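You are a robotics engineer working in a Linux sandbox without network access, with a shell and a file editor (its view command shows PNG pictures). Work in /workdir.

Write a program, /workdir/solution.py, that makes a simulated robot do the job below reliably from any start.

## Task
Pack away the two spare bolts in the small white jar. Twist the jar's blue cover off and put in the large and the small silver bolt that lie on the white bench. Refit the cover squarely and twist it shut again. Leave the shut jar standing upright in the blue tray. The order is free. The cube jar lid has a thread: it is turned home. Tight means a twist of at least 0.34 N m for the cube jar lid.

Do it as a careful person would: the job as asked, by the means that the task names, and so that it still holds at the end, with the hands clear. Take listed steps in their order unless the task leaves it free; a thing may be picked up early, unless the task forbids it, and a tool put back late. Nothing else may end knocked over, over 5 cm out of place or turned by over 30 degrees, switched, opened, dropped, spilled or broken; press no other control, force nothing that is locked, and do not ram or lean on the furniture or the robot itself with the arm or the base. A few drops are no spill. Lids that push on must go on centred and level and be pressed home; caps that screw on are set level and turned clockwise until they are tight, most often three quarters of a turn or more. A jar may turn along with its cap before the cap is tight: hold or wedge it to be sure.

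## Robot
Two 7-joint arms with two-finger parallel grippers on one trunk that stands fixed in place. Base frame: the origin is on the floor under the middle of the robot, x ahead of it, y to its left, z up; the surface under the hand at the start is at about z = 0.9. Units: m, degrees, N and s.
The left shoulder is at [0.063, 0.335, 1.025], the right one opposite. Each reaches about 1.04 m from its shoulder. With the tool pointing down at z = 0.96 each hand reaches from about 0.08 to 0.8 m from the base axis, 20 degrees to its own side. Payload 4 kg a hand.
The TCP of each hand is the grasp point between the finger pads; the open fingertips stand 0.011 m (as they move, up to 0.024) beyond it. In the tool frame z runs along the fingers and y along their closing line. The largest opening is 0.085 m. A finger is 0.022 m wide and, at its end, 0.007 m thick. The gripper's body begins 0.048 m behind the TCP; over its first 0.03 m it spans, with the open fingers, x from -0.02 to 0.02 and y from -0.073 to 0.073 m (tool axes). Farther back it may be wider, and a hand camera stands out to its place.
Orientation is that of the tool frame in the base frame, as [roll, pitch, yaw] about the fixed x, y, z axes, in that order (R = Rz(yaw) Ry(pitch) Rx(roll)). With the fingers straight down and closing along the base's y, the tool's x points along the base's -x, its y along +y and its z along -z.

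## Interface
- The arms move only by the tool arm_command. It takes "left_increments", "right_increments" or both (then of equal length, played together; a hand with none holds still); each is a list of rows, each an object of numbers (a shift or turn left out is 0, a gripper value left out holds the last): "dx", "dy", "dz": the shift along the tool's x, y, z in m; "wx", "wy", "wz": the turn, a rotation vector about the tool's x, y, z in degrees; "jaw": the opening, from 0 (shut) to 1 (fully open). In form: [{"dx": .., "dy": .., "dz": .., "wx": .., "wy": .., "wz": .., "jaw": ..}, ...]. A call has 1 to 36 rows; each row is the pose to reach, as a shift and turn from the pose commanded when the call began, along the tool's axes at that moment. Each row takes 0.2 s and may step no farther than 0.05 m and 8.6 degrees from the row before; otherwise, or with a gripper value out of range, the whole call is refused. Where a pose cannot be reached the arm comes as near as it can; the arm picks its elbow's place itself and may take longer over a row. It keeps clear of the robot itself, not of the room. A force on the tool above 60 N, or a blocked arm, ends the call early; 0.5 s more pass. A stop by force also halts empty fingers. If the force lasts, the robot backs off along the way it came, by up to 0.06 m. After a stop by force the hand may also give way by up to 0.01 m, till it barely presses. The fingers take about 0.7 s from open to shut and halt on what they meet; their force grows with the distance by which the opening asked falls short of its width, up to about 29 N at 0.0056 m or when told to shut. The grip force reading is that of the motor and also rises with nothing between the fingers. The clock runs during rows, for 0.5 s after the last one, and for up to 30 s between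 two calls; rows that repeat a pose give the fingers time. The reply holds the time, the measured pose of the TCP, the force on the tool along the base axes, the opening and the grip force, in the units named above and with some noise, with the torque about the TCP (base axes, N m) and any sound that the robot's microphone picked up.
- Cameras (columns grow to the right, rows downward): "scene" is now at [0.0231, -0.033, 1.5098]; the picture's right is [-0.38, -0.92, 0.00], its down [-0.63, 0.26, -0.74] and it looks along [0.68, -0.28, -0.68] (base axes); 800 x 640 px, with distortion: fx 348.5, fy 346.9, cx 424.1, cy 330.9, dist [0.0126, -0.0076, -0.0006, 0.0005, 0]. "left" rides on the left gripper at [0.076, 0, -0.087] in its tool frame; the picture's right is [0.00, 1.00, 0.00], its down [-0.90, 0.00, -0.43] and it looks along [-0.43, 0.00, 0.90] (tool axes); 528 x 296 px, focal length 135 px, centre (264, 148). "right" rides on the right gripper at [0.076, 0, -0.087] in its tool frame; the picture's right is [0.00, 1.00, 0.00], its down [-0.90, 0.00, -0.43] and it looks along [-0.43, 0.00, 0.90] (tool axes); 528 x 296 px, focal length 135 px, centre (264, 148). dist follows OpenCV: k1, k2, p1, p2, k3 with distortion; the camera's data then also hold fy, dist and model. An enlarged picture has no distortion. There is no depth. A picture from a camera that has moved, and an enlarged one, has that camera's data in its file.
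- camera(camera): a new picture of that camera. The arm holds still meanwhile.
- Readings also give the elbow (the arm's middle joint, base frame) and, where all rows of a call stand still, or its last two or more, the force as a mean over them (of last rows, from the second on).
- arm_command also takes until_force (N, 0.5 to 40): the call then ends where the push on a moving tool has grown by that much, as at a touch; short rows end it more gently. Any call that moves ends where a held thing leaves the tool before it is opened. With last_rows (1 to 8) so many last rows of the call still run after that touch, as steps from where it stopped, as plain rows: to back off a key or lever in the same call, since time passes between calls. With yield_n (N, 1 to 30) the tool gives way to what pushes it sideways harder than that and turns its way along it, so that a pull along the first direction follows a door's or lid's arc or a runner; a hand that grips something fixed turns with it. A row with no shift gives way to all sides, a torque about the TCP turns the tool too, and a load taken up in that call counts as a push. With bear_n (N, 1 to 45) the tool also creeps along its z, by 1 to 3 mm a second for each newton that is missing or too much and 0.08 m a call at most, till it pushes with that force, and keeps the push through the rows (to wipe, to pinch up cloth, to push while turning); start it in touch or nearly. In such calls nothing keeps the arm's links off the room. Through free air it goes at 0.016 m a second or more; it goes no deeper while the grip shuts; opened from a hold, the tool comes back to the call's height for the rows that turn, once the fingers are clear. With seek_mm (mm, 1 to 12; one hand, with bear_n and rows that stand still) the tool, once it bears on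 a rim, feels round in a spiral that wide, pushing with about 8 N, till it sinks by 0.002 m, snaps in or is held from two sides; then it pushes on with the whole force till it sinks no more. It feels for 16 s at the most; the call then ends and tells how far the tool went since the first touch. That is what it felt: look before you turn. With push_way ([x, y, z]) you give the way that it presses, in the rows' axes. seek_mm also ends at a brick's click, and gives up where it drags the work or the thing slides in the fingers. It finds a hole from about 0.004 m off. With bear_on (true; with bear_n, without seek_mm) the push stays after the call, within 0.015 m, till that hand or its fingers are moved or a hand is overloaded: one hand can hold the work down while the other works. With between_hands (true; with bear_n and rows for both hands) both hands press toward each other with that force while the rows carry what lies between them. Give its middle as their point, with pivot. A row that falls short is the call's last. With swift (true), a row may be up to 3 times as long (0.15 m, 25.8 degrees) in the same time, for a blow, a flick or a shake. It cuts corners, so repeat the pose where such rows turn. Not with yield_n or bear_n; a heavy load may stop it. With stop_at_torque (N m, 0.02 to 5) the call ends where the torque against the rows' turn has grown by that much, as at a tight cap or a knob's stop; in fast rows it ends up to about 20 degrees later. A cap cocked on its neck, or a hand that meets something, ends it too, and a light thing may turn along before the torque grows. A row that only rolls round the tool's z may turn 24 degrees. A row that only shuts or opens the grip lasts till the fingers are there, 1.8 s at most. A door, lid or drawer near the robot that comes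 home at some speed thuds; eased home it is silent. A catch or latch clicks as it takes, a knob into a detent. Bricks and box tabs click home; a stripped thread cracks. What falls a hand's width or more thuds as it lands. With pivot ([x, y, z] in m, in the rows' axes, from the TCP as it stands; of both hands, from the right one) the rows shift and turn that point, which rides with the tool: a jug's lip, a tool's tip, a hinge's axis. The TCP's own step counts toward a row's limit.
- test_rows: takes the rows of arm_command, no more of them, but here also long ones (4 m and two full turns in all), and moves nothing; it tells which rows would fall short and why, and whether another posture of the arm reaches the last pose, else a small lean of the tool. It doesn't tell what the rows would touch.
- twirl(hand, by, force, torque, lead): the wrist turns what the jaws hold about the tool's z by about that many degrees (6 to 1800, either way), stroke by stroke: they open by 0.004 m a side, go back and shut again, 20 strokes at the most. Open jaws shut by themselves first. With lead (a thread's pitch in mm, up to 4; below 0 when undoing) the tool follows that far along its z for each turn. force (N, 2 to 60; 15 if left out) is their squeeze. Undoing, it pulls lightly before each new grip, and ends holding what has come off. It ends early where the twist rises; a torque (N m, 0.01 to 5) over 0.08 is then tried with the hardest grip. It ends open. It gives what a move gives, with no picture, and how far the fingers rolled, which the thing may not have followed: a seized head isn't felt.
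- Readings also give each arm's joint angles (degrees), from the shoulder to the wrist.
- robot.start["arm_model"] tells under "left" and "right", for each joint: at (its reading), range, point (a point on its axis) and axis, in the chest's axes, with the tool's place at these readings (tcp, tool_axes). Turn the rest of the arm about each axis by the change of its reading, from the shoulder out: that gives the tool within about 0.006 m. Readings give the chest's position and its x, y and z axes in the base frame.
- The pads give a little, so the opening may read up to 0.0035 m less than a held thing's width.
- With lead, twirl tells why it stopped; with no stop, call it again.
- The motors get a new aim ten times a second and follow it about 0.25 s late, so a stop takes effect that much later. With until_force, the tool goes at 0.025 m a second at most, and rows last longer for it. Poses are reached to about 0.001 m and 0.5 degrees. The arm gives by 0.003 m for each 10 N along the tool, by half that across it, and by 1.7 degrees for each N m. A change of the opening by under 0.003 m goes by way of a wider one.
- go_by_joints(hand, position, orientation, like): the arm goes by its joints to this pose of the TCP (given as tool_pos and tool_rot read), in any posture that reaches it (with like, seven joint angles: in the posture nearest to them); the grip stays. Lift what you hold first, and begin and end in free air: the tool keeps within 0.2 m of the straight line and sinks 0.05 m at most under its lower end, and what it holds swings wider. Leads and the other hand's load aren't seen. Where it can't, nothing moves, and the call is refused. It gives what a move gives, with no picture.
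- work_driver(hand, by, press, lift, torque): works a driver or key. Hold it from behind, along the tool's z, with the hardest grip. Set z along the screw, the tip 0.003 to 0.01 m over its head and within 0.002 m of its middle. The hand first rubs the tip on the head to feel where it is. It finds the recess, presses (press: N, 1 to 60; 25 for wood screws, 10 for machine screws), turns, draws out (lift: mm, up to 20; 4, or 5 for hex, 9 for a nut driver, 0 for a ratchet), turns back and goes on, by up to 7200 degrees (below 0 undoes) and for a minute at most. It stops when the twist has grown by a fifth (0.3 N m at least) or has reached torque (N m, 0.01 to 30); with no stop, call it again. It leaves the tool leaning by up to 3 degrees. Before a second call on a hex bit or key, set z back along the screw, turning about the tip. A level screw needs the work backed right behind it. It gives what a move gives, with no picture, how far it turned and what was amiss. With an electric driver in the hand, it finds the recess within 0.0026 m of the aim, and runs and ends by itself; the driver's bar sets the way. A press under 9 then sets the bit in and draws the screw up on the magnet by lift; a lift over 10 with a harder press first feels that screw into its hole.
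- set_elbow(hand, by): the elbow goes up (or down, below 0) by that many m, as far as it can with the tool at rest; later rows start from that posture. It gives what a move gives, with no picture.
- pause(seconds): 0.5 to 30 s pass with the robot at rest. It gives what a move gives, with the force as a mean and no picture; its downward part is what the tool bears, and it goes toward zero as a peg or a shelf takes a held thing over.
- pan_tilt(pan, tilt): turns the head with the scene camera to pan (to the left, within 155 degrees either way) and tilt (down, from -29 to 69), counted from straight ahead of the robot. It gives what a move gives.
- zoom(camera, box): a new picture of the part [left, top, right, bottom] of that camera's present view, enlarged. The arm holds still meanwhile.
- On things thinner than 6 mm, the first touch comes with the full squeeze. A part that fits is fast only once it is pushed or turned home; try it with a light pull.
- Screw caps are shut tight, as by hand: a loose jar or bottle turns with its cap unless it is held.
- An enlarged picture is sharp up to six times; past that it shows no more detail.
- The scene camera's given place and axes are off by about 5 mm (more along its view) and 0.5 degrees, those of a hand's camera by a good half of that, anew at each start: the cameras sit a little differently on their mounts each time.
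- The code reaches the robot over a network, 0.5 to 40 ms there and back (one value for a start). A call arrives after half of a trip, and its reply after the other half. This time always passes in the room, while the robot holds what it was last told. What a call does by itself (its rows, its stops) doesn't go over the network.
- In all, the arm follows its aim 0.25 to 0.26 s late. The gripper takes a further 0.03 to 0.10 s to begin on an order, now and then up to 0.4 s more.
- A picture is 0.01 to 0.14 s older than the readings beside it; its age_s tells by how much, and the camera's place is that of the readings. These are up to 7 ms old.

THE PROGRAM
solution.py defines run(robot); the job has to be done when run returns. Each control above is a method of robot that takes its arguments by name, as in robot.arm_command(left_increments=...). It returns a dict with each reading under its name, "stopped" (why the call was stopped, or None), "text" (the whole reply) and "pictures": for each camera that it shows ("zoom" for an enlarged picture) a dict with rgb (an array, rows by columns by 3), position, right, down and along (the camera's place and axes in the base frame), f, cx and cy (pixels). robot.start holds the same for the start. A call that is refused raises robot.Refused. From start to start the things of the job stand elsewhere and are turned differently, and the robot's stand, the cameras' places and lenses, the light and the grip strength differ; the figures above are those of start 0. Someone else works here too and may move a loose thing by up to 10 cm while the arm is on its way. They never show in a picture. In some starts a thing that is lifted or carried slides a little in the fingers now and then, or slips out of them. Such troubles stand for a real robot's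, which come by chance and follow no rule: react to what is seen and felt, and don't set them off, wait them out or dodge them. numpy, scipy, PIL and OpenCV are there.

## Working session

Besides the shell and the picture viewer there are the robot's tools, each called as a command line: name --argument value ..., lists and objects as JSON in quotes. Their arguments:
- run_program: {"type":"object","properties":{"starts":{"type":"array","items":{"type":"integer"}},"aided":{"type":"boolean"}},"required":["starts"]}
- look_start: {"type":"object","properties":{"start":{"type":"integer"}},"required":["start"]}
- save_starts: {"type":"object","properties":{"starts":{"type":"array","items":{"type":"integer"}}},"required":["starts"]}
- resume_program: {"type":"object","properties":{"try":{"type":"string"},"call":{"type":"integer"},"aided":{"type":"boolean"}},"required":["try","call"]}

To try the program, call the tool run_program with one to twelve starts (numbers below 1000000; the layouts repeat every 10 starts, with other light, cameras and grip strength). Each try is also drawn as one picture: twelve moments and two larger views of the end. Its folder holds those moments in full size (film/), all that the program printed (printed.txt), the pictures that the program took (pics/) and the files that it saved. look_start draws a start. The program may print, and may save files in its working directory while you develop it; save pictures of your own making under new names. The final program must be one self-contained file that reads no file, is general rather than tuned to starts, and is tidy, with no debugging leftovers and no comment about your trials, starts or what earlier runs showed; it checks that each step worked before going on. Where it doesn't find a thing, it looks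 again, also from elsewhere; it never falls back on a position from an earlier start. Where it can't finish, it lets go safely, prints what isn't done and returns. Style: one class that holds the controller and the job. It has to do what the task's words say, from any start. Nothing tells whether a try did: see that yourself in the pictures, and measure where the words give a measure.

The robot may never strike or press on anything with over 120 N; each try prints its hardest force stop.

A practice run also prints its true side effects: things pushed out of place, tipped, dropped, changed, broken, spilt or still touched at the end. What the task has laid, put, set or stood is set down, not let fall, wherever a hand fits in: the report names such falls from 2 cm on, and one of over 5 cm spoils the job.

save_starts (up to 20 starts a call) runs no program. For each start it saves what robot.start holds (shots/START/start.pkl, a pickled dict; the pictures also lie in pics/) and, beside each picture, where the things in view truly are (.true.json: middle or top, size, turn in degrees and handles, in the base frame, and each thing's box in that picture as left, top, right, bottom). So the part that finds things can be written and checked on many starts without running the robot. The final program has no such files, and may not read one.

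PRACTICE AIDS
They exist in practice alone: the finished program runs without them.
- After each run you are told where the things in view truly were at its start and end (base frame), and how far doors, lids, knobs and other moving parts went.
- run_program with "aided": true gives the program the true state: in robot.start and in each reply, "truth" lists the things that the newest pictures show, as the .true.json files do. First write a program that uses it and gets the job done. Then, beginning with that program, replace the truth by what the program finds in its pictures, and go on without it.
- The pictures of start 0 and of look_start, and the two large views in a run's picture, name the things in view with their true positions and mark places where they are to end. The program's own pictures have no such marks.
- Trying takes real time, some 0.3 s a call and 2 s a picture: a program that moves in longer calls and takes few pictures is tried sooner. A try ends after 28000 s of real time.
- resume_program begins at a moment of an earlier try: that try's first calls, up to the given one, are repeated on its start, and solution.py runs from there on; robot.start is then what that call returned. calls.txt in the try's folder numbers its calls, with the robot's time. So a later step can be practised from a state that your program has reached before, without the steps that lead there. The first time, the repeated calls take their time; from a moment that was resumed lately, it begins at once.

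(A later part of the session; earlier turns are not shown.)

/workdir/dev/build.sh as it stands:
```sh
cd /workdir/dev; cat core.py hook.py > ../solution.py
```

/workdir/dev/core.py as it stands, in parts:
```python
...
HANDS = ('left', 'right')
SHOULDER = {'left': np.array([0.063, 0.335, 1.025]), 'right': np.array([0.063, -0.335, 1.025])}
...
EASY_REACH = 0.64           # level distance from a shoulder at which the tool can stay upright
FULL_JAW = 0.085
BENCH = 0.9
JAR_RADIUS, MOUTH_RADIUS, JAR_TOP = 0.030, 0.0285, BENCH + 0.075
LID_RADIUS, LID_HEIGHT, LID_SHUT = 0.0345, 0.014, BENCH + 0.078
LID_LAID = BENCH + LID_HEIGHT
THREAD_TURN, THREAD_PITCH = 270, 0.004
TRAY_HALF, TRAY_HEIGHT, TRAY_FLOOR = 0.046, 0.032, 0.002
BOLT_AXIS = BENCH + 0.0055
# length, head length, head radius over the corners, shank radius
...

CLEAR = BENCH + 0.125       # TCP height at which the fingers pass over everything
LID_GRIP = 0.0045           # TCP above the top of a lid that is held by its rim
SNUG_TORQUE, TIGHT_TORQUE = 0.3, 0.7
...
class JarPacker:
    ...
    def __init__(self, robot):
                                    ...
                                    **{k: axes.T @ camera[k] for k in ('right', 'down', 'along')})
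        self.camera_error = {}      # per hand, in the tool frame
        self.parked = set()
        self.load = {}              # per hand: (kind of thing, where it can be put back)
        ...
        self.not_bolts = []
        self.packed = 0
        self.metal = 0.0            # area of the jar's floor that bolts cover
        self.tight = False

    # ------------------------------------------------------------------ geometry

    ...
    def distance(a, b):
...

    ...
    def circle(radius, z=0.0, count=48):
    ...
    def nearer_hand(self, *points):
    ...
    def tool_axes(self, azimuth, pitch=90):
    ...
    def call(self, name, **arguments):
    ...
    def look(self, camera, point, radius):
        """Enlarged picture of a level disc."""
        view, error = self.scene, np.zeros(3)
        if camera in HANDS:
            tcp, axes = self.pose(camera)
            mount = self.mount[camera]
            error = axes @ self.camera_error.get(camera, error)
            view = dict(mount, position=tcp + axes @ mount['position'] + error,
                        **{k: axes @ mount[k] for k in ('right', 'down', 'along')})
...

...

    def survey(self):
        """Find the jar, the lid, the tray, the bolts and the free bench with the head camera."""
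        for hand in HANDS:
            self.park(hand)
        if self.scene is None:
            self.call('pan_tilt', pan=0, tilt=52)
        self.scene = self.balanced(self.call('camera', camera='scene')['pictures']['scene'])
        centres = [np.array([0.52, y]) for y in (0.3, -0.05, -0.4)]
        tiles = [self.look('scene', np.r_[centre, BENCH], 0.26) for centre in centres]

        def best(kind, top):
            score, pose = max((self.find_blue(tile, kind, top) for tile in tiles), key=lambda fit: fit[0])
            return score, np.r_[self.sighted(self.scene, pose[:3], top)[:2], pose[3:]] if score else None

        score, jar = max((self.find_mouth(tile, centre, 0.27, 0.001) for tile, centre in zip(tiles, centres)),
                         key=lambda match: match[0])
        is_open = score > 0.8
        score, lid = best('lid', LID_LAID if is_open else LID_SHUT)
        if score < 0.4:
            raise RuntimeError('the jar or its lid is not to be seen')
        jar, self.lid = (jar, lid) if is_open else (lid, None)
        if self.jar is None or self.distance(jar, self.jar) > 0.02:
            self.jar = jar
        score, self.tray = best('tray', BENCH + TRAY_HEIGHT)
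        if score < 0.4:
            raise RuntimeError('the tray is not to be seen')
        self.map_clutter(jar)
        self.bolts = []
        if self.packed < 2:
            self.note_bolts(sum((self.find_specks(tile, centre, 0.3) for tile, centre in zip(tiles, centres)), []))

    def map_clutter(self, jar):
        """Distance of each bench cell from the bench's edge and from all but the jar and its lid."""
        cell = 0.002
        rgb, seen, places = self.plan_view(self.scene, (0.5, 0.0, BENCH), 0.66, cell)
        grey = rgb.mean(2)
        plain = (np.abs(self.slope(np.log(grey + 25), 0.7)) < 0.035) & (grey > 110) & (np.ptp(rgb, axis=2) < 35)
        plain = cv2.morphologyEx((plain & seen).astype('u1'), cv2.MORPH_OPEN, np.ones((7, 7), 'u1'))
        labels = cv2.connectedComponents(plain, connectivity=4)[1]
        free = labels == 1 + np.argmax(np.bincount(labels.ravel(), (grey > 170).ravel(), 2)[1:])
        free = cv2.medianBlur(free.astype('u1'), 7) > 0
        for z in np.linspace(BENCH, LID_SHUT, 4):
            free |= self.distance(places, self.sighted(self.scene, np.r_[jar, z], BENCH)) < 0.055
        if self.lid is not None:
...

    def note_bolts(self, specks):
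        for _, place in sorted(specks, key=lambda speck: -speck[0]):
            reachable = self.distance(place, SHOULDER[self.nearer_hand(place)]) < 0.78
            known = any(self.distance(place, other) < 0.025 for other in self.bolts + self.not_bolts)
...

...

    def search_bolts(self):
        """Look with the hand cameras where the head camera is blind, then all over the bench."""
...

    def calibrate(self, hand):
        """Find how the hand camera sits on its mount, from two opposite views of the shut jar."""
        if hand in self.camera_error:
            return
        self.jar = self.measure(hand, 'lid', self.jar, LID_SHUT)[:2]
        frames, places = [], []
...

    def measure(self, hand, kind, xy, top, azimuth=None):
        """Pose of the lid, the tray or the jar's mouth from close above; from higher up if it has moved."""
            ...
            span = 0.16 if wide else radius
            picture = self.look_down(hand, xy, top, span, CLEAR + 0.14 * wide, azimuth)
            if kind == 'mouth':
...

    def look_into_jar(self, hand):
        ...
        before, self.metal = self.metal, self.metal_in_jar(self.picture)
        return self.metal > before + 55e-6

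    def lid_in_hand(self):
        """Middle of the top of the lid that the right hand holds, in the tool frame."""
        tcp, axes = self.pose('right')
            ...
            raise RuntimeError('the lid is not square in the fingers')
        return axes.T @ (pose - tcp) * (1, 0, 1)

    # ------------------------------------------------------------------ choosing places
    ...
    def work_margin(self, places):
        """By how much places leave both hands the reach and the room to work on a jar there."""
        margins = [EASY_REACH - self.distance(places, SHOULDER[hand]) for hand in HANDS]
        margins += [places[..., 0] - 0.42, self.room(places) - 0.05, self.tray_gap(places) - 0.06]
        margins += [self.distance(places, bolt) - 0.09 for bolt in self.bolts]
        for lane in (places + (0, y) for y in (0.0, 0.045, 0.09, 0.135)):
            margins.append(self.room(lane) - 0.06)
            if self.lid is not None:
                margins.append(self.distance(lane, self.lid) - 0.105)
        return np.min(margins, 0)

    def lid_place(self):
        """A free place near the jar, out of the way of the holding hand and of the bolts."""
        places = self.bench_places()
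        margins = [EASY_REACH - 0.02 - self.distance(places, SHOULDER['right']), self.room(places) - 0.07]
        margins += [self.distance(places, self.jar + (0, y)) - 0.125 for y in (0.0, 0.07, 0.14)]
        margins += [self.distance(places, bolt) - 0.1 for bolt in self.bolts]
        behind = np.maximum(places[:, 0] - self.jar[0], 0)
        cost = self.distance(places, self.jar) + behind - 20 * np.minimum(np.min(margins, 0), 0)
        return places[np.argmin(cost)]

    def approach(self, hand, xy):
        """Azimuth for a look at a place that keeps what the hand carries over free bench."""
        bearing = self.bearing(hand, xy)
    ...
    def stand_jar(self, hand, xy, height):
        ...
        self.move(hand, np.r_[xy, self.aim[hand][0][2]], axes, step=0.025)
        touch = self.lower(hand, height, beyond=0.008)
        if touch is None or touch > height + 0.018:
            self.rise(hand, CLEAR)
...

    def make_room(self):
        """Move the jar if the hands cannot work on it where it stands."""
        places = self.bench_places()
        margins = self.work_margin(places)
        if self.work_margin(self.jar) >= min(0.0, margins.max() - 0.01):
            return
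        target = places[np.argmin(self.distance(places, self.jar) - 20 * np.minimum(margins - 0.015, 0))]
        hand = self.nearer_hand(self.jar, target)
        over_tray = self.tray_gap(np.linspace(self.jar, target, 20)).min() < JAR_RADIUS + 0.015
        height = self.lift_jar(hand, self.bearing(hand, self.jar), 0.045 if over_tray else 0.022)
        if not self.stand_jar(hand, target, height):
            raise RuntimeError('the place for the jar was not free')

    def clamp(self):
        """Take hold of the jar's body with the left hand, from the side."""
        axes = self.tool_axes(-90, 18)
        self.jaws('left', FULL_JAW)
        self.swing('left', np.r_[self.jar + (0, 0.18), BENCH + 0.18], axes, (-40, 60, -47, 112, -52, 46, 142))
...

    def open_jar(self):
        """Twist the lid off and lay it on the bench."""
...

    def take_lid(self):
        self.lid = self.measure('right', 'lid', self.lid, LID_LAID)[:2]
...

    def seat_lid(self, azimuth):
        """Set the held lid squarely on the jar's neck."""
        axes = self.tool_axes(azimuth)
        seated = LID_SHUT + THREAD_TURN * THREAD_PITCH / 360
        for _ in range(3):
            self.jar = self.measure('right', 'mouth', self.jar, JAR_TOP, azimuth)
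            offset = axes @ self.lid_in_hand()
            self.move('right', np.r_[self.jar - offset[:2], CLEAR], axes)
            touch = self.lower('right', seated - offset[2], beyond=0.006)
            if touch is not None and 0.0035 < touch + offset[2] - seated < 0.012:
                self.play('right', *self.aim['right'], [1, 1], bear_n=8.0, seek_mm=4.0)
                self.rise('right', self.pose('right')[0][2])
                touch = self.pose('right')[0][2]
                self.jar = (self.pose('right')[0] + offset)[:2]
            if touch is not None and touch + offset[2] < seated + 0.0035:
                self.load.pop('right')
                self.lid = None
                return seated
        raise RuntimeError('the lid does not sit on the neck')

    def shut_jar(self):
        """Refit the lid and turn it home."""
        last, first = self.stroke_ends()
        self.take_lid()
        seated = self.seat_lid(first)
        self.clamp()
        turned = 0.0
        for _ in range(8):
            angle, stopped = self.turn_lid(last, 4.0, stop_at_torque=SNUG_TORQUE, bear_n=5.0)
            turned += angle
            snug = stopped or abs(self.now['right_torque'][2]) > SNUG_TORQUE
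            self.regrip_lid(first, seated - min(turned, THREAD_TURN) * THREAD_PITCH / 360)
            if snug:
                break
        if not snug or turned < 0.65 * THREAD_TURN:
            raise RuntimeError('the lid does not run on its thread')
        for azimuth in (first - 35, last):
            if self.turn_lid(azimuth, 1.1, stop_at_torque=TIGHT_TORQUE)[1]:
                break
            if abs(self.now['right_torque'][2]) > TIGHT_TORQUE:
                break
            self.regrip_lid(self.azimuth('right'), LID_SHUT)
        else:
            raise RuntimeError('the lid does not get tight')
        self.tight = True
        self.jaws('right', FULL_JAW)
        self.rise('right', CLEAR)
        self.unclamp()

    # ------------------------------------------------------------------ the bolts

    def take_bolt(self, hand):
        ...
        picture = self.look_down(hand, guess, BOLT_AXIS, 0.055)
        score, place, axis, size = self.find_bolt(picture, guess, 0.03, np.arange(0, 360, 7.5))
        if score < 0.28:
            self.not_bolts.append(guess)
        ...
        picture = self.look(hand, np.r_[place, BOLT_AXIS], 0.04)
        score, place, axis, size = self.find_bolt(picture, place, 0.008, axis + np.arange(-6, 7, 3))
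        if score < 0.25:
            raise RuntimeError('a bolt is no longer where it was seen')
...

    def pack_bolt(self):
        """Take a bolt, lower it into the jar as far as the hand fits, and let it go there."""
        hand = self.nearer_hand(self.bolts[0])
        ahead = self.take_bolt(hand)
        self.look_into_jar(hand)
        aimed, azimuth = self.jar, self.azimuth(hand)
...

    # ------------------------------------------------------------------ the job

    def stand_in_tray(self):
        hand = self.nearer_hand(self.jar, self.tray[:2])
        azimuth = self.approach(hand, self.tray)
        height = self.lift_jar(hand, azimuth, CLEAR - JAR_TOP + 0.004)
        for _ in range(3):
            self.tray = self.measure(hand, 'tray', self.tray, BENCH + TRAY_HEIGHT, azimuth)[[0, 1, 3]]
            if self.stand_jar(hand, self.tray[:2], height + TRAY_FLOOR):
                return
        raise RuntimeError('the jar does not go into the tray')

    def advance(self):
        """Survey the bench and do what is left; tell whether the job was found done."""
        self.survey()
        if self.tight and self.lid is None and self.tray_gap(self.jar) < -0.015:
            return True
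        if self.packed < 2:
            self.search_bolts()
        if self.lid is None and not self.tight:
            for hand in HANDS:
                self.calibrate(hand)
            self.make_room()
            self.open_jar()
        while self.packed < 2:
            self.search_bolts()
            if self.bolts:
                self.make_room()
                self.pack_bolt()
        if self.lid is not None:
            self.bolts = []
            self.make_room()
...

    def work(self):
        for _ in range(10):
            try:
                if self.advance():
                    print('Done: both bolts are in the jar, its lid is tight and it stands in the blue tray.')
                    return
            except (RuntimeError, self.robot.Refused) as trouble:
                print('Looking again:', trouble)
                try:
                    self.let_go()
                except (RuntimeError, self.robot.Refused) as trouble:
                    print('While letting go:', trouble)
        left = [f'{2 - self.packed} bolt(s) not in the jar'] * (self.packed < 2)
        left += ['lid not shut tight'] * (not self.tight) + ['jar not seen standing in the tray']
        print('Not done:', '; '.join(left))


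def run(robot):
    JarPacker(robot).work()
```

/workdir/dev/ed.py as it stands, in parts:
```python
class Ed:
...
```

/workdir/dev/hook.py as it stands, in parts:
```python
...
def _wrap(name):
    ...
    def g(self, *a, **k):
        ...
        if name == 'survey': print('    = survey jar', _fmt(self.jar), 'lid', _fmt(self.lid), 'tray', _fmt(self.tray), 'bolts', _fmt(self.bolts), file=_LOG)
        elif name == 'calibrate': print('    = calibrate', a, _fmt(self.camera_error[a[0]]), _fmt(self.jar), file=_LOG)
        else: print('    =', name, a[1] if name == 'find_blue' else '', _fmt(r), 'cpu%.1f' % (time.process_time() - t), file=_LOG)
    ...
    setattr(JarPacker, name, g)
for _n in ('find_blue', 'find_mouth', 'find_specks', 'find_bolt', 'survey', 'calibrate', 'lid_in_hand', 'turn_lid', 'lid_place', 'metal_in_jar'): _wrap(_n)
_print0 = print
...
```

```bash
cd /workdir/dev; cp core.py core_v2.py; python3 - <<'E'
from ed import Ed
with Ed() as rep:
    rep("        self.tight = False\n\n    # ------------------------------------------------------------------ geometry","        self.closure = 'as found'   # then 'loose', then 'tight'\n\n    # ------------------------------------------------------------------ geometry")
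    rep("        self.packed = 0\n","        self.packed = self.vain_searches = 0\n")
    rep.method('survey','''
    def survey(self):
        """Find the things of the job and the free bench: with the head camera, else from close by."""
        for hand in HANDS:
            self.park(hand)
        if self.scene is None:
            self.call('pan_tilt', pan=0, tilt=52)
        self.scene = self.balanced(self.call('camera', camera='scene')['pictures']['scene'])
        views = [(self.look('scene', np.array([0.52, y, BENCH]), 0.26), (0.52, y), 0.3) for y in (0.3, -0.05, -0.4)]
        if not self.read_views(views) and not self.read_views(views + list(self.close_views())):
            raise RuntimeError('the jar, its lid or the tray is not to be seen')
        self.map_clutter()
        self.bolts = []
        if self.packed < 2:
            self.note_bolts(views)

    def close_views(self, first=()):
        """Views (picture, middle, half width) from the hand cameras, station by station over the bench."""
        for station in list(first) + [np.array([x, y]) for y in (0.3, 0.08, -0.14, -0.36) for x in (0.42, 0.6)]:
            hand = self.nearer_hand(station)
            if self.now[hand + '_grip_width'] < 0.08:
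                self.jaws(hand, FULL_JAW)
            yield self.look_down(hand, station, BENCH, 0.14, CLEAR + 0.09), station, 0.16

    def read_views(self, views):
        """Note the jar, the lid and the tray; tell whether all three were seen."""
        def best(kind, top):
            score, pose, picture = max((self.find_blue(view[0], kind, top) + view[:1] for view in views),
                                       key=lambda fit: fit[0])
            return np.r_[self.sighted(picture, pose[:3], top)[:2], pose[3:]] if score > 0.4 else None

        score, jar = 0.0, None
        if self.closure == 'loose':
            score, jar = max((self.find_mouth(*view, 0.001) for view in views), key=lambda match: match[0])
        is_open = score > 0.8
        lid, tray = best('lid', LID_LAID if is_open else LID_SHUT), best('tray', BENCH + TRAY_HEIGHT)
        if lid is None or tray is None:
            return False
        jar, self.lid, self.tray = (jar, lid, tray) if is_open else (lid, None, tray)
        if self.jar is None or self.distance(jar, self.jar) > 0.02:
            self.jar = jar
        return True
''')
    rep("    def map_clutter(self, jar):","    def map_clutter(self):")
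    rep("np.r_[jar, z], BENCH)) < 0.055","np.r_[self.jar, z], BENCH)) < 0.058")
    rep("""    def note_bolts(self, specks):
        for _, place in sorted(specks, key=lambda speck: -speck[0]):
""","""    def note_bolts(self, views):
        specks = [speck for view in views for speck in self.find_specks(*view)]
        for _, place in sorted(specks, key=lambda speck: -speck[0]):
""")
    rep.method('search_bolts','''
    def search_bolts(self, wanted):
        """Look from close by till so many bolts are known, first where the head camera is blind."""
        if len(self.bolts) >= wanted:
            return
        for view in self.close_views([self.sighted(self.scene, np.r_[self.jar, JAR_TOP], BENCH)[:2],
                                      self.tray[:2] + (0.05, 0)]):
            self.note_bolts([view])
            if len(self.bolts) >= wanted:
                return
''')
    rep("        return self.metal > before + 55e-6","        return bool(self.metal > before + 55e-6)")
    rep('''        """Middle of the top of the lid that the right hand holds, in the tool frame."""''','''        """Where the camera sees the top of the lid that the right hand holds, in the tool frame."""''')
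    rep("        return axes.T @ (pose - tcp) * (1, 0, 1)\n","        return axes.T @ (pose - tcp)\n")
    rep("""        for lane in (places + (0, y) for y in (0.0, 0.045, 0.09, 0.135)):
            margins.append(self.room(lane) - 0.06)
            if self.lid is not None:
                margins.append(self.distance(lane, self.lid) - 0.105)
""","""        margins += [self.room(places + (0, y)) - 0.06 for y in (0.0, 0.045, 0.09, 0.135)]
""")
    rep("""        margins = [EASY_REACH - self.distance(places, SHOULDER[hand]) for hand in HANDS]
        margins += [places[..., 0] - 0.42, self.room(places) - 0.05, self.tray_gap(places) - 0.06]
""","""        margins = [EASY_REACH - self.distance(places, SHOULDER[hand]) for hand in HANDS]
        margins += [places[..., 0] - 0.42, self.tray_gap(places) - 0.06]
""")
    rep.method('lid_place','''
    def lid_place(self):
        """A free place near the jar, out of the way of the holding hand and of the bolts."""
        places = self.bench_places()
        margins = [EASY_REACH - 0.02 - self.distance(places, SHOULDER['right']), self.room(places) - 0.07]
        margins += [self.distance(places, self.jar + (0, y)) - 0.115 for y in (0.0, 0.07, 0.14)]
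        margins += [self.distance(places, other) - 0.09 for other in self.bolts + [self.lid] * (self.lid is not None)]
        way = np.linspace(self.jar, places, 6)
        cost = self.distance(places, self.jar) + np.maximum(places[:, 0] - self.jar[0], 0)
        cost -= 2 * np.minimum(self.room(way[1:]).min(0), 0.085) + 20 * np.minimum(np.min(margins, 0), 0)
        return places[np.argmin(cost)]
''')
    rep("touch = self.lower(hand, height, beyond=0.008)","touch = self.lower(hand, height, beyond=0.014)")
    rep("touch > height + 0.018","touch > height + 0.014")
    rep.method('make_room','''
    def make_room(self):
        """Move the jar if the hands cannot work on it where it stands; tell whether it was moved."""
        places = self.bench_places()
        if self.lid is not None:
            places = places[self.distance(places, self.lid) > 0.1]
        margins = self.work_margin(places)
        if self.work_margin(self.jar) >= min(0.0, margins.max() - 0.01) - 0.015 * (self.closure == 'loose'):
            return False
        target = places[np.argmin(self.distance(places, self.jar) - 20 * np.minimum(margins - 0.015, 0))]
        hand = self.nearer_hand(self.jar, target)
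        over_tray = self.tray_gap(np.linspace(self.jar, target, 20)).min() < JAR_RADIUS + 0.015
        height = self.lift_jar(hand, self.bearing(hand, self.jar), OVER_TRAY if over_tray else 0.025)
        if not self.stand_jar(hand, target, height):
            raise RuntimeError('the place for the jar was not free')
        return True
''')
    rep("LID_GRIP = 0.0045 ","OVER_TRAY = 0.046           # lift that takes the jar over the tray's wall\nLID_GRIP = 0.0045 ")
    rep.method('open_jar','''
    def undo_lid(self):
        """Hold the jar and turn its lid, stroke by stroke, till it lifts off."""
        first, last = self.stroke_ends()
        self.jaws('right', FULL_JAW)
        self.hover('right', self.jar, first, JAR_TOP + 0.035)
        if self.lower('right', LID_SHUT + LID_GRIP):
            raise RuntimeError('the fingers met something on the way down to the lid')
        self.grip('right', 'lid')
        self.clamp()
        self.closure = 'loose'
        turned = 0.0
        while True:
            angle, stopped = self.turn_lid(last, 6.0, stop_at_torque=1.8)
            turned += angle
            top = LID_SHUT + min(turned, THREAD_TURN) * THREAD_PITCH / 360
            if stopped or turned > 3 * THREAD_TURN:
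                raise RuntimeError('the lid does not come off')
            if turned > THREAD_TURN + 10 and not self.move('right', np.r_[self.jar, top + LID_GRIP + 0.014],
                                                           step=0.002, until_force=4.0):
                return
            self.regrip_lid(first, top)

    def lay_lid(self):
        """Lay the held lid on a free part of the bench."""
        place, now = self.lid_place(), self.azimuth('right')
        azimuth = max(self.bearing('right', place) + np.arange(-90, 91, 15), key=lambda angle:
                      min(self.finger_room(place, angle, FULL_JAW), 0.02) - 1e-5 * abs(angle - now))
        self.load['right'] = ('lid', (np.r_[place, LID_LAID + LID_GRIP], self.tool_axes(azimuth)))
        self.hover('right', place, azimuth, max(JAR_TOP + 0.035, self.aim['right'][0][2] + 0.01))
        touch = self.lower('right', LID_LAID + LID_GRIP, beyond=0.005)
        if touch is None or touch > LID_LAID + LID_GRIP + 0.012:
            raise RuntimeError('the place for the lid was not free')
        self.jaws('right', FULL_JAW)
        self.lid = place
        self.rise('right', CLEAR)

    def open_jar(self):
        """Twist the lid off, or pick it off if it only lies on the rim, and lay it on the bench."""
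        for _ in range(3):
            pose = self.measure('right', 'lid', self.jar, LID_SHUT, -45.0)
            self.jar = pose[:2]
            if self.closure == 'loose' or not self.make_room():
                break
        if self.closure == 'loose' and pose[2] > LID_SHUT + 0.007:
            self.take_lid(self.jar, JAR_TOP + LID_HEIGHT)
            self.lay_lid()
        else:
            self.undo_lid()
            self.lay_lid()
            self.unclamp()
''')
    rep.method('take_lid','''
    def take_lid(self, xy, top):
        """Grip the loose lid; return the middle of its top in the tool frame."""
        place = np.r_[self.measure('right', 'lid', xy, top)[:2], top]
        bearing = self.bearing('right', place)
        azimuth = max(bearing + np.arange(-90, 91, 15), key=lambda angle:
                      min(self.finger_room(place[:2], angle, FULL_JAW), 0.02) - 1e-5 * abs(angle - bearing))
        self.jaws('right', FULL_JAW)
        self.hover('right', place, azimuth)
        if self.lower('right', top + LID_GRIP):
            raise RuntimeError('the fingers met something on the way down to the lid')
        self.take('right', 'lid')
        tcp, axes = self.pose('right')
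        return axes.T @ (place - tcp) * (1, 0, 1)
''')
    rep.method('seat_lid','''
    def seat_lid(self, azimuth):
        """Fetch the lid and set it squarely on the jar's neck, feeling for it if it meets the rim."""
        gripped = self.take_lid(self.lid, LID_LAID)
        seen = self.lid_in_hand()
        axes = self.tool_axes(azimuth)
        for _ in range(3):
            before, self.jar = self.jar, self.measure('right', 'mouth', self.jar, JAR_TOP, azimuth)
            if self.distance(self.jar, before) > 0.025:
                raise RuntimeError('the jar has been moved')
            offset = axes @ (gripped + self.lid_in_hand() - seen)
            self.move('right', np.r_[self.jar - offset[:2], CLEAR], axes)
            seated = LID_SEATED - offset[2]
            touch = self.lower('right', seated, beyond=0.006)
            if touch is not None and 0.0035 < touch - seated < 0.012:
                self.play('right', *self.aim['right'], [1, 1], bear_n=8.0, seek_mm=4.0)
                point = self.pose('right')[0]
                self.jar, touch = (point + offset)[:2], point[2]
                self.rise('right', touch)
            if touch is not None and touch - seated < 0.0035:
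                self.load.pop('right')
                self.lid = None
                return
        raise RuntimeError('the lid does not sit on the neck')
''')
    rep("THREAD_TURN, THREAD_PITCH = 270, 0.004\n","THREAD_TURN, THREAD_PITCH = 270, 0.004\nLID_SEATED = LID_SHUT + THREAD_PITCH * THREAD_TURN / 360\n")
    rep.method('shut_jar','''
    def shut_jar(self):
        """Refit the lid, let it settle level, and turn it home while the jar is held."""
        last, first = self.stroke_ends()
        self.seat_lid(first)
        self.clamp()
        self.regrip_lid(first, LID_SEATED)
        turned = 0.0
        for _ in range(8):
            angle, stopped = self.turn_lid(last, 4.0, stop_at_torque=SNUG_TORQUE, bear_n=5.0)
            turned += angle
            snug = stopped or abs(self.now['right_torque'][2]) > SNUG_TORQUE
            self.regrip_lid(first, LID_SEATED - min(turned, THREAD_TURN) * THREAD_PITCH / 360)
            if snug:
                break
        if not snug or turned < 0.65 * THREAD_TURN:
            raise RuntimeError('the lid does not run on its thread')
        for azimuth in (first - 35, last):
            if self.turn_lid(azimuth, 1.1, stop_at_torque=TIGHT_TORQUE)[1]:
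                break
            if abs(self.now['right_torque'][2]) > TIGHT_TORQUE:
                break
            self.regrip_lid(self.azimuth('right'), LID_SHUT)
        else:
            raise RuntimeError('the lid does not get tight')
        self.closure = 'tight'
        self.jaws('right', FULL_JAW)
        self.rise('right', CLEAR)
        self.unclamp()
''')
    rep("np.arange(0, 360, 7.5))\n        if score < 0.28:","np.arange(0, 360, 6.0))\n        if score < BOLT_MATCH:")
    rep("""        score, place, axis, size = self.find_bolt(picture, place, 0.008, axis + np.arange(-6, 7, 3))
        if score < 0.25:""","""        turns = np.arange(-7.5, 8, 2.5)
        score, place, axis, size = self.find_bolt(picture, place, 0.01, axis + np.r_[turns, turns + 180])
        if score < BOLT_MATCH:""")
    rep("\nCLEAR = BENCH","BOLT_MATCH = 0.32\n\nCLEAR = BENCH")
    rep("""    # ------------------------------------------------------------------ the job
""",'''    def pack_bolts(self):
        """Pack what bolts can be found; a lost one is sought in the jar, on the bench and under the lid."""
        while self.packed < 2 and self.vain_searches < 2:
            if not self.bolts and self.look_into_jar(self.nearer_hand(self.jar)):
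                self.packed += 1
                continue
            self.search_bolts(1)
            if self.bolts:
                self.pack_bolt()
                continue
            self.vain_searches += 1
            if self.vain_searches < 2:
                self.not_bolts = []
                self.take_lid(self.lid, LID_LAID)
                self.lay_lid()
                self.survey()
        self.bolts = []

    # ------------------------------------------------------------------ the job
''')
    rep("""        hand = self.nearer_hand(self.bolts[0])
        ahead = self.take_bolt(hand)
""","""        if self.distance(self.bolts[0], self.jar) < 0.06:
            self.make_room()
        hand = self.nearer_hand(self.bolts[0])
        ahead = self.take_bolt(hand)
""")
    rep.method('stand_in_tray','''
    def stand_in_tray(self):
        hand = self.nearer_hand(self.jar, self.tray[:2])
        azimuth = self.approach(hand, self.tray)
        height = self.lift_jar(hand, azimuth, OVER_TRAY)
        for _ in range(3):
            pose = self.measure(hand, 'tray', self.tray, BENCH + TRAY_HEIGHT, azimuth, height + OVER_TRAY)
            self.tray = pose[[0, 1, 3]]
            if self.stand_jar(hand, self.tray[:2], height + TRAY_FLOOR):
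                return
        raise RuntimeError('the jar does not go into the tray')
''')
    rep("def measure(self, hand, kind, xy, top, azimuth=None):","def measure(self, hand, kind, xy, top, azimuth=None, z=CLEAR):")
    rep("span, CLEAR + 0.14 * wide, azimuth)","span, z + 0.14 * wide, azimuth)")
    rep.method('advance','''
    def advance(self):
        """Survey the bench and do what is left; tell whether the shut jar was found in the tray."""
        self.survey()
        if self.closure == 'tight' and self.tray_gap(self.jar) < -0.015:
            return True
        if self.closure == 'as found':
            self.search_bolts(2)
            for hand in HANDS:
                self.calibrate(hand)
        if self.closure != 'tight':
            if self.lid is None:
                self.open_jar()
            self.pack_bolts()
            self.make_room()
            self.shut_jar()
        self.stand_in_tray()
        return False
''')
    rep.method('work','''
    def work(self):
        in_tray = False
        for _ in range(10):
            try:
                in_tray = self.advance()
            except (RuntimeError, self.robot.Refused) as trouble:
                print('Looking again:', trouble)
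                try:
                    self.let_go()
                except (RuntimeError, self.robot.Refused) as trouble:
                    print('While letting go:', trouble)
            if in_tray:
                break
        undone = {f'{2 - self.packed} of the bolts not in the jar': self.packed < 2,
                  'lid not refitted and tight': self.closure != 'tight',
                  'jar not seen standing in the tray': not in_tray}
        if any(undone.values()):
            print('Not done:', '; '.join(text for text in undone if undone[text]))
        else:
            print('Done: both bolts are in the jar, its lid is tight and it stands in the blue tray.')
''')
E
grep -n 'self.tight\|\.values()' core.py; sed -n 1,30p v0.py; cat > sv.py <<'E'
# offline: survey + place choices on all ten layouts
from off import *
import v0
E
python3 -c "
import sys; sys.path.insert(0,'.')
import v0
d=v0.DATA; print(type(d), list(d)[:12] if isinstance(d,dict) else len(d)); x=list(d.values())[0] if isinstance(d,dict) else d[0]; print(type(x), list(x) if isinstance(x,dict) else [type(a) for a in x])"
```

```text
1016:        if any(undone.values()):
import numpy as np,cv2,pickle,glob
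def project(pic,P):
    d=P-pic['position']; z=np.maximum(d@pic['along'],1e-3)
    u=d@pic['right']/z; v=d@pic['down']/z
    if 'dist' in pic:
        k1,k2,p1,p2,k3=pic['dist']; r=np.minimum(u*u+v*v,3); s=1+r*(k1+r*(k2+r*k3))
        u,v=u*s+2*p1*u*v+p2*(r+2*u*u),v*s+p1*(r+2*v*v)+2*p2*u*v
    return np.stack([pic['cx']+pic['f']*u,pic['cy']+pic.get('fy',pic['f'])*v],-1)
def ortho(pic,z,lo,hi,res):
    X,Y=np.meshgrid(np.arange(lo[0],hi[0],res),np.arange(lo[1],hi[1],res))
    uv=project(pic,np.stack([X,Y,np.full_like(X,z)],-1)).astype('f4')
    return cv2.remap(pic['rgb'],uv[...,0],uv[...,1],cv2.INTER_CUBIC)
DATA={f.split('/')[-2]:pickle.load(open(f,'rb')) for f in sorted(glob.glob('../runs/012_*/data.pkl'))}
<class 'dict'> ['012_start10', '012_start11', '012_start12', '012_start13', '012_start15', '012_start16', '012_start17', '012_start18', '012_start19', '012_start4']
<class 'list'> [<class 'dict'>, <class 'dict'>, <class 'dict'>, <class 'dict'>, <class 'dict'>, <class 'dict'>, <class 'dict'>, <class 'dict'>, <class 'dict'>, <class 'dict'>, <class 'dict'>, <class 'dict'>, <class 'dict'>, <class 'dict'>, <class 'dict'>]
```

```bash
cd /workdir/dev; cat > sv.py <<'E'
# offline: survey + place choices from the first pictures of runs
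from off import *
import sys,os
from PIL import Image
HID={0:(.536,.107),7:(.62,.024)}
ims=[]
for r in sorted(os.listdir('/workdir/runs')):
    if not r.startswith(tuple(sys.argv[1:])): continue
    P=pics(r); J=bare(); k=int(r.split('start')[1])%10
    J.scene=J.balanced(P[0]['pic'])
    views=[(J.balanced(p['pic']),(0.52,y),0.3) for p,y in zip(P[1:4],(0.3,-0.05,-0.4))]
    ok=J.read_views(views); J.map_clutter(); J.note_bolts(views); nb=len(J.bolts)
    if k in HID and nb<2: J.bolts.append(np.array(HID[k]))
    j0=J.jar.copy(); m=J.work_margin(J.jar)
    J.lift_jar=lambda *a: 0
    def st(h,t,z): J.jar=t; return True
    J.stand_jar=st
    J.make_room(); lp=J.lid_place()
    print(r,ok,nb,'jar',j0,'margin %.3f'%m,'->',J.jar,'lid',lp,'room %.3f'%J.room(lp))
    c,cell,D=J.clutter
    im=cv2.cvtColor(np.clip(D*2500+60*(D>0),0,255).astype('u1'),cv2.COLOR_GRAY2RGB)
    px=lambda p:tuple(int(a) for a in (p[:2]-c)/cell)
    cv2.circle(im,px(j0),15,(0,160,0),1);cv2.circle(im,px(J.jar),15,(0,160,0),-1);cv2.circle(im,px(lp),17,(0,0,255),-1)
    for b in J.bolts: cv2.circle(im,px(b),6,(255,0,0),-1)
    cv2.circle(im,px(J.tray),23,(0,200,255),2)
    ims.append(np.rot90(im[30:570,210:490],1)[:,::-1])
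ims=ims[:12]+[ims[0]*0]*(12-len(ims))
Image.fromarray(np.vstack([np.hstack(ims[i:i+3]) for i in range(0,12,3)])).resize((1215,840)).save('/tmp/m.png')
E
python3 sv.py 016
```

```text
016_start33 True 2 jar [0.4513 0.0463] margin 0.003 -> [0.4513 0.0463] lid [ 0.54 -0.03] room 0.083
016_start34 True 2 jar [0.5723 0.0574] margin -0.003 -> [0.54 0.06] lid [ 0.54 -0.23] room 0.072
016_start35 True 2 jar [0.472 0.042] margin 0.006 -> [0.472 0.042] lid [ 0.41 -0.08] room 0.070
016_start36 True 2 jar [0.5721 0.0408] margin 0.007 -> [0.5721 0.0408] lid [ 0.54 -0.07] room 0.084
016_start37 True 1 jar [0.5169 0.0053] margin 0.015 -> [0.5169 0.0053] lid [ 0.46 -0.1 ] room 0.086
016_start38 True 2 jar [0.4683 0.0555] margin -0.057 -> [ 0.54 -0.06] lid [ 0.48 -0.16] room 0.156
016_start39 True 2 jar [0.5198 0.1035] margin 0.007 -> [0.5198 0.1035] lid [ 0.5  -0.01] room 0.085
016_start40 True 1 jar [0.4763 0.101 ] margin -0.030 -> [0.44 0.06] lid [ 0.48 -0.05] room 0.093
016_start41 True 2 jar [0.5131 0.0623] margin 0.040 -> [0.5131 0.0623] lid [ 0.46 -0.04] room 0.090
016_start42 True 2 jar [0.5578 0.0926] margin -0.014 -> [0.53 0.08] lid [ 0.53 -0.04] room 0.093
016_start43 True 2 jar [0.4799 0.0497] margin 0.011 -> [0.4799 0.0497] lid [ 0.58 -0.01] room 0.086
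016_start44 True 2 jar [0.575  0.0522] margin -0.002 -> [0.55 0.05] lid [ 0.5  -0.23] room 0.071
```

View /tmp/m.png

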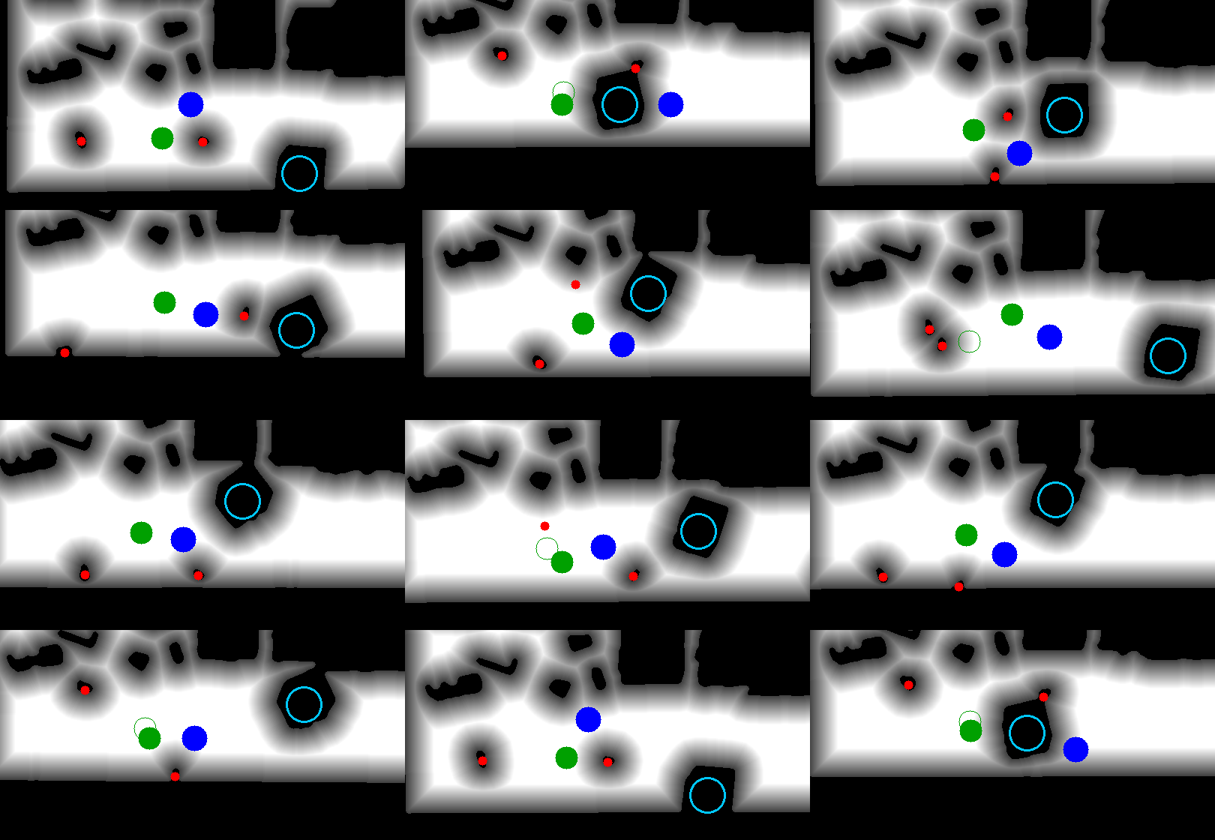

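```bash
cd /workdir/dev; python3 - <<'E'
from ed import Ed
with Ed() as rep:
    rep("""self.distance(places, SHOULDER['right']), self.room(places) - 0.07]
        margins += [self.distance(places, self.jar + (0, y)) - 0.115 for y in (0.0, 0.07, 0.14)]
""","""self.distance(places, SHOULDER['right']), self.room(places) - 0.05]
        margins += [self.distance(places, self.jar + (0, y)) - gap for y, gap in ((0, 0.105), (0.07, 0.13), (0.14, 0.13))]
""")
    rep("if self.work_margin(self.jar) >= min(0.0, margins.max() - 0.01) - 0.015 * (self.closure == 'loose'):","if self.work_margin(self.jar) >= min(0.0, margins.max()) - (0.02 if self.closure == 'loose' else 0.007):")
E
python3 sv.py 016; sh build.sh
```

```text
016_start33 True 2 jar [0.4513 0.0463] margin 0.003 -> [0.4513 0.0463] lid [ 0.36 -0.01] room 0.050
016_start34 True 2 jar [0.5723 0.0574] margin -0.003 -> [0.5723 0.0574] lid [0.48 0.01] room 0.048
016_start35 True 2 jar [0.472 0.042] margin 0.006 -> [0.472 0.042] lid [ 0.42 -0.07] room 0.069
016_start36 True 2 jar [0.5721 0.0408] margin 0.007 -> [0.5721 0.0408] lid [ 0.54 -0.06] room 0.094
016_start37 True 1 jar [0.5169 0.0053] margin 0.015 -> [0.5169 0.0053] lid [ 0.47 -0.09] room 0.084
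016_start38 True 2 jar [0.4683 0.0555] margin -0.057 -> [ 0.54 -0.06] lid [ 0.46 -0.13] room 0.136
016_start39 True 2 jar [0.5198 0.1035] margin 0.007 -> [0.5198 0.1035] lid [0.5 0. ] room 0.089
016_start40 True 1 jar [0.4763 0.101 ] margin -0.030 -> [0.44 0.06] lid [ 0.45 -0.05] room 0.075
016_start41 True 2 jar [0.5131 0.0623] margin 0.040 -> [0.5131 0.0623] lid [ 0.46 -0.03] room 0.090
016_start42 True 2 jar [0.5578 0.0926] margin -0.014 -> [0.53 0.08] lid [ 0.53 -0.03] room 0.088
016_start43 True 2 jar [0.4799 0.0497] margin 0.011 -> [0.4799 0.0497] lid [ 0.39 -0.01] room 0.060
016_start44 True 2 jar [0.575  0.0522] margin -0.002 -> [0.575  0.0522] lid [0.48 0.01] room 0.054
```

```bash
cd /workdir/dev; cat > st4.py <<'E'
import re,os,sys,numpy as np
np.set_printoptions(precision=0,suppress=True,linewidth=170)
L={0:((.47,.10),(.536,.107),(.397,-.138),(.515,-.309)),1:((.52,.05),(.408,.275),(.381,.07),(.615,-.194)),2:((.57,.10),(.675,.259),(.439,.016),(.638,-.332)),3:((.47,.05),(.46,.27),(.46,-.064),(.369,-.321)),4:((.57,.05),(.671,.213),(.642,-.15),(.539,-.10)),5:((.47,.05),(.349,-.007),(.508,-.04),(.509,-.191)),6:((.57,.05),(.435,.315),(.54,-.169),(.497,-.306)),7:((.52,0),(.411,.113),(.62,.024),(.599,-.177)),8:((.47,.05),(.507,.155),(.458,.123),(.429,-.48)),9:((.52,.10),(.411,.247),(.408,-.054),(.605,-.171))}
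for r in sorted(os.listdir('/workdir/runs')):
    if not r.startswith(tuple(sys.argv[1:])): continue
    l=[l for l in open(f'/workdir/runs/{r}/log.txt') if '= survey' in l][0]
    v=[np.array([float(a) for a in m.split()][:2]) for m in re.findall(r'\[([^]]*)\]',l)]
    T=np.array(L[int(r.split('start')[1])%10])
    print(r,*[(p-T[np.argmin(np.linalg.norm(T-p,axis=1))])*1000 for p in v])
E
python3 st4.py 013 014 016
```

```text
013_start10 [ 6. -2.] [ 6. -4.] [2. 2.]
013_start3 [-1.  4.] [3. 2.] [-1.  5.] [-2.  8.]
014_start20 [-12.  -6.] [-12.   1.] [-13.   3.]
014_start21 [-9.  0.] [-10.   7.] [-6. -5.] [-4.  1.]
014_start22 [ 1. -9.] [  2. -11.] [ 1. -8.] [ 2. -7.]
014_start23 [ 1. -8.] [ 2. -4.] [ 5. -9.] [ 0. -3.]
014_start24 [-7. -2.] [-6. -2.] [-10.  -3.] [-12.   4.]
014_start25 [ 7. -3.] [ 6. -4.] [ 5. -2.] [4. 2.]
014_start26 [2. 1.] [1. 4.] [-3.  7.] [1. 4.]
014_start27 [1. 1.] [2. 4.] [3. 3.]
014_start28 [ 3. -3.] [ 3. -4.] [ 1. -2.] [ 5. -3.]
014_start29 [ 8. -1.] [10. -3.] [4. 1.] [4. 0.]
014_start31 [-1.  0.] [-2.  2.] [-1. -1.] [0. 2.]
014_start32 [-11.  -7.] [-16.  -1.] [-12.  -5.] [-9. -3.]
016_start33 [-19.  -4.] [-12.   3.] [-17.  -8.] [-18.   3.]
016_start34 [2. 7.] [3. 8.] [-0.  9.] [-4. 15.]
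016_start35 [ 2. -8.] [ 5. -9.] [ 2. -7.] [ 0. -6.]
016_start36 [ 2. -9.] [ 1. -5.] [-2. -3.] [ 5. -8.]
016_start37 [-3.  5.] [-3.  9.] [-2.  7.]
016_start38 [-2.  5.] [3. 5.] [-7.  6.] [-2.  5.]
016_start39 [-0.  3.] [-1.  3.] [-3.  6.] [-4.  5.]
016_start40 [6. 1.] [8. 6.] [5. 8.]
016_start41 [-7. 12.] [-7. 18.] [-8. 10.] [-5. 13.]
016_start42 [-12.  -7.] [-17.   1.] [-15.  -6.] [-9. -3.]
016_start43 [10. -0.] [10. -5.] [11.  3.] [8. 2.]
016_start44 [5. 2.] [5. 2.] [3. 3.] [-1.  8.]
```

```bash
cd /workdir/dev; python3 - <<'E'
from ed import Ed
with Ed() as rep:
    rep("        self.camera_error = {}      # per hand, in the tool frame\n","        self.camera_error = {}      # of the head in the base frame, of a hand in its tool frame\n")
    rep("""        view, error = self.scene, np.zeros(3)
""","""        view, error = self.scene, self.camera_error.get(camera, np.zeros(3))
""")
    rep("            error = axes @ self.camera_error.get(camera, error)\n","            error = axes @ error\n")
    rep("""        self.scene = self.balanced(self.call('camera', camera='scene')['pictures']['scene'])
""","""        self.scene = self.balanced(self.call('camera', camera='scene')['pictures']['scene'])
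        self.scene['position'] = self.scene['position'] + self.camera_error.get('scene', 0)
""")
    rep("""        jar, self.lid, self.tray = (jar, lid, tray) if is_open else (lid, None, tray)
        if self.jar is None or self.distance(jar, self.jar) > 0.02:
            self.jar = jar
""","""        self.jar, self.lid, self.tray = (jar, lid, tray) if is_open else (lid, None, tray)
""")
    rep("""            if self.distance(self.jar, before) > 0.025:
""","""            if self.distance(self.jar, before) > 0.03 and self.work_margin(self.jar) < -0.02:
""")
    rep('''    def calibrate(self, hand):
        """Find how the hand camera sits on its mount, from two opposite views of the shut jar."""
        if hand in self.camera_error:
            return
''','''    def calibrate(self):
        """Correct all three cameras, with the shut jar as the mark."""
        seen = self.jar
        for hand in HANDS:
            if hand not in self.camera_error:
                self.calibrate_hand(hand)
        plausible = self.distance(self.jar, seen) < 0.03
        self.camera_error['scene'] = np.r_[(self.jar - seen) * plausible, 0]

    def calibrate_hand(self, hand):
        """Find how a hand camera sits on its mount, from two opposite views of the shut jar."""
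''')
    rep("""        if self.closure == 'as found':
            self.search_bolts(2)
            for hand in HANDS:
                self.calibrate(hand)
""","""        if 'scene' not in self.camera_error:
            self.calibrate()
            self.survey()
        if self.closure == 'as found':
            self.search_bolts(2)
""")
with Ed('hook.py') as rep:
    rep("elif name == 'calibrate':","elif name == 'calibrate_hand':")
    rep("'survey', 'calibrate',","'survey', 'calibrate_hand',")
E
sh build.sh; python3 -m pyflakes core.py 2>&1 | head
```

```text
python3.13: No module named pyflakes
```

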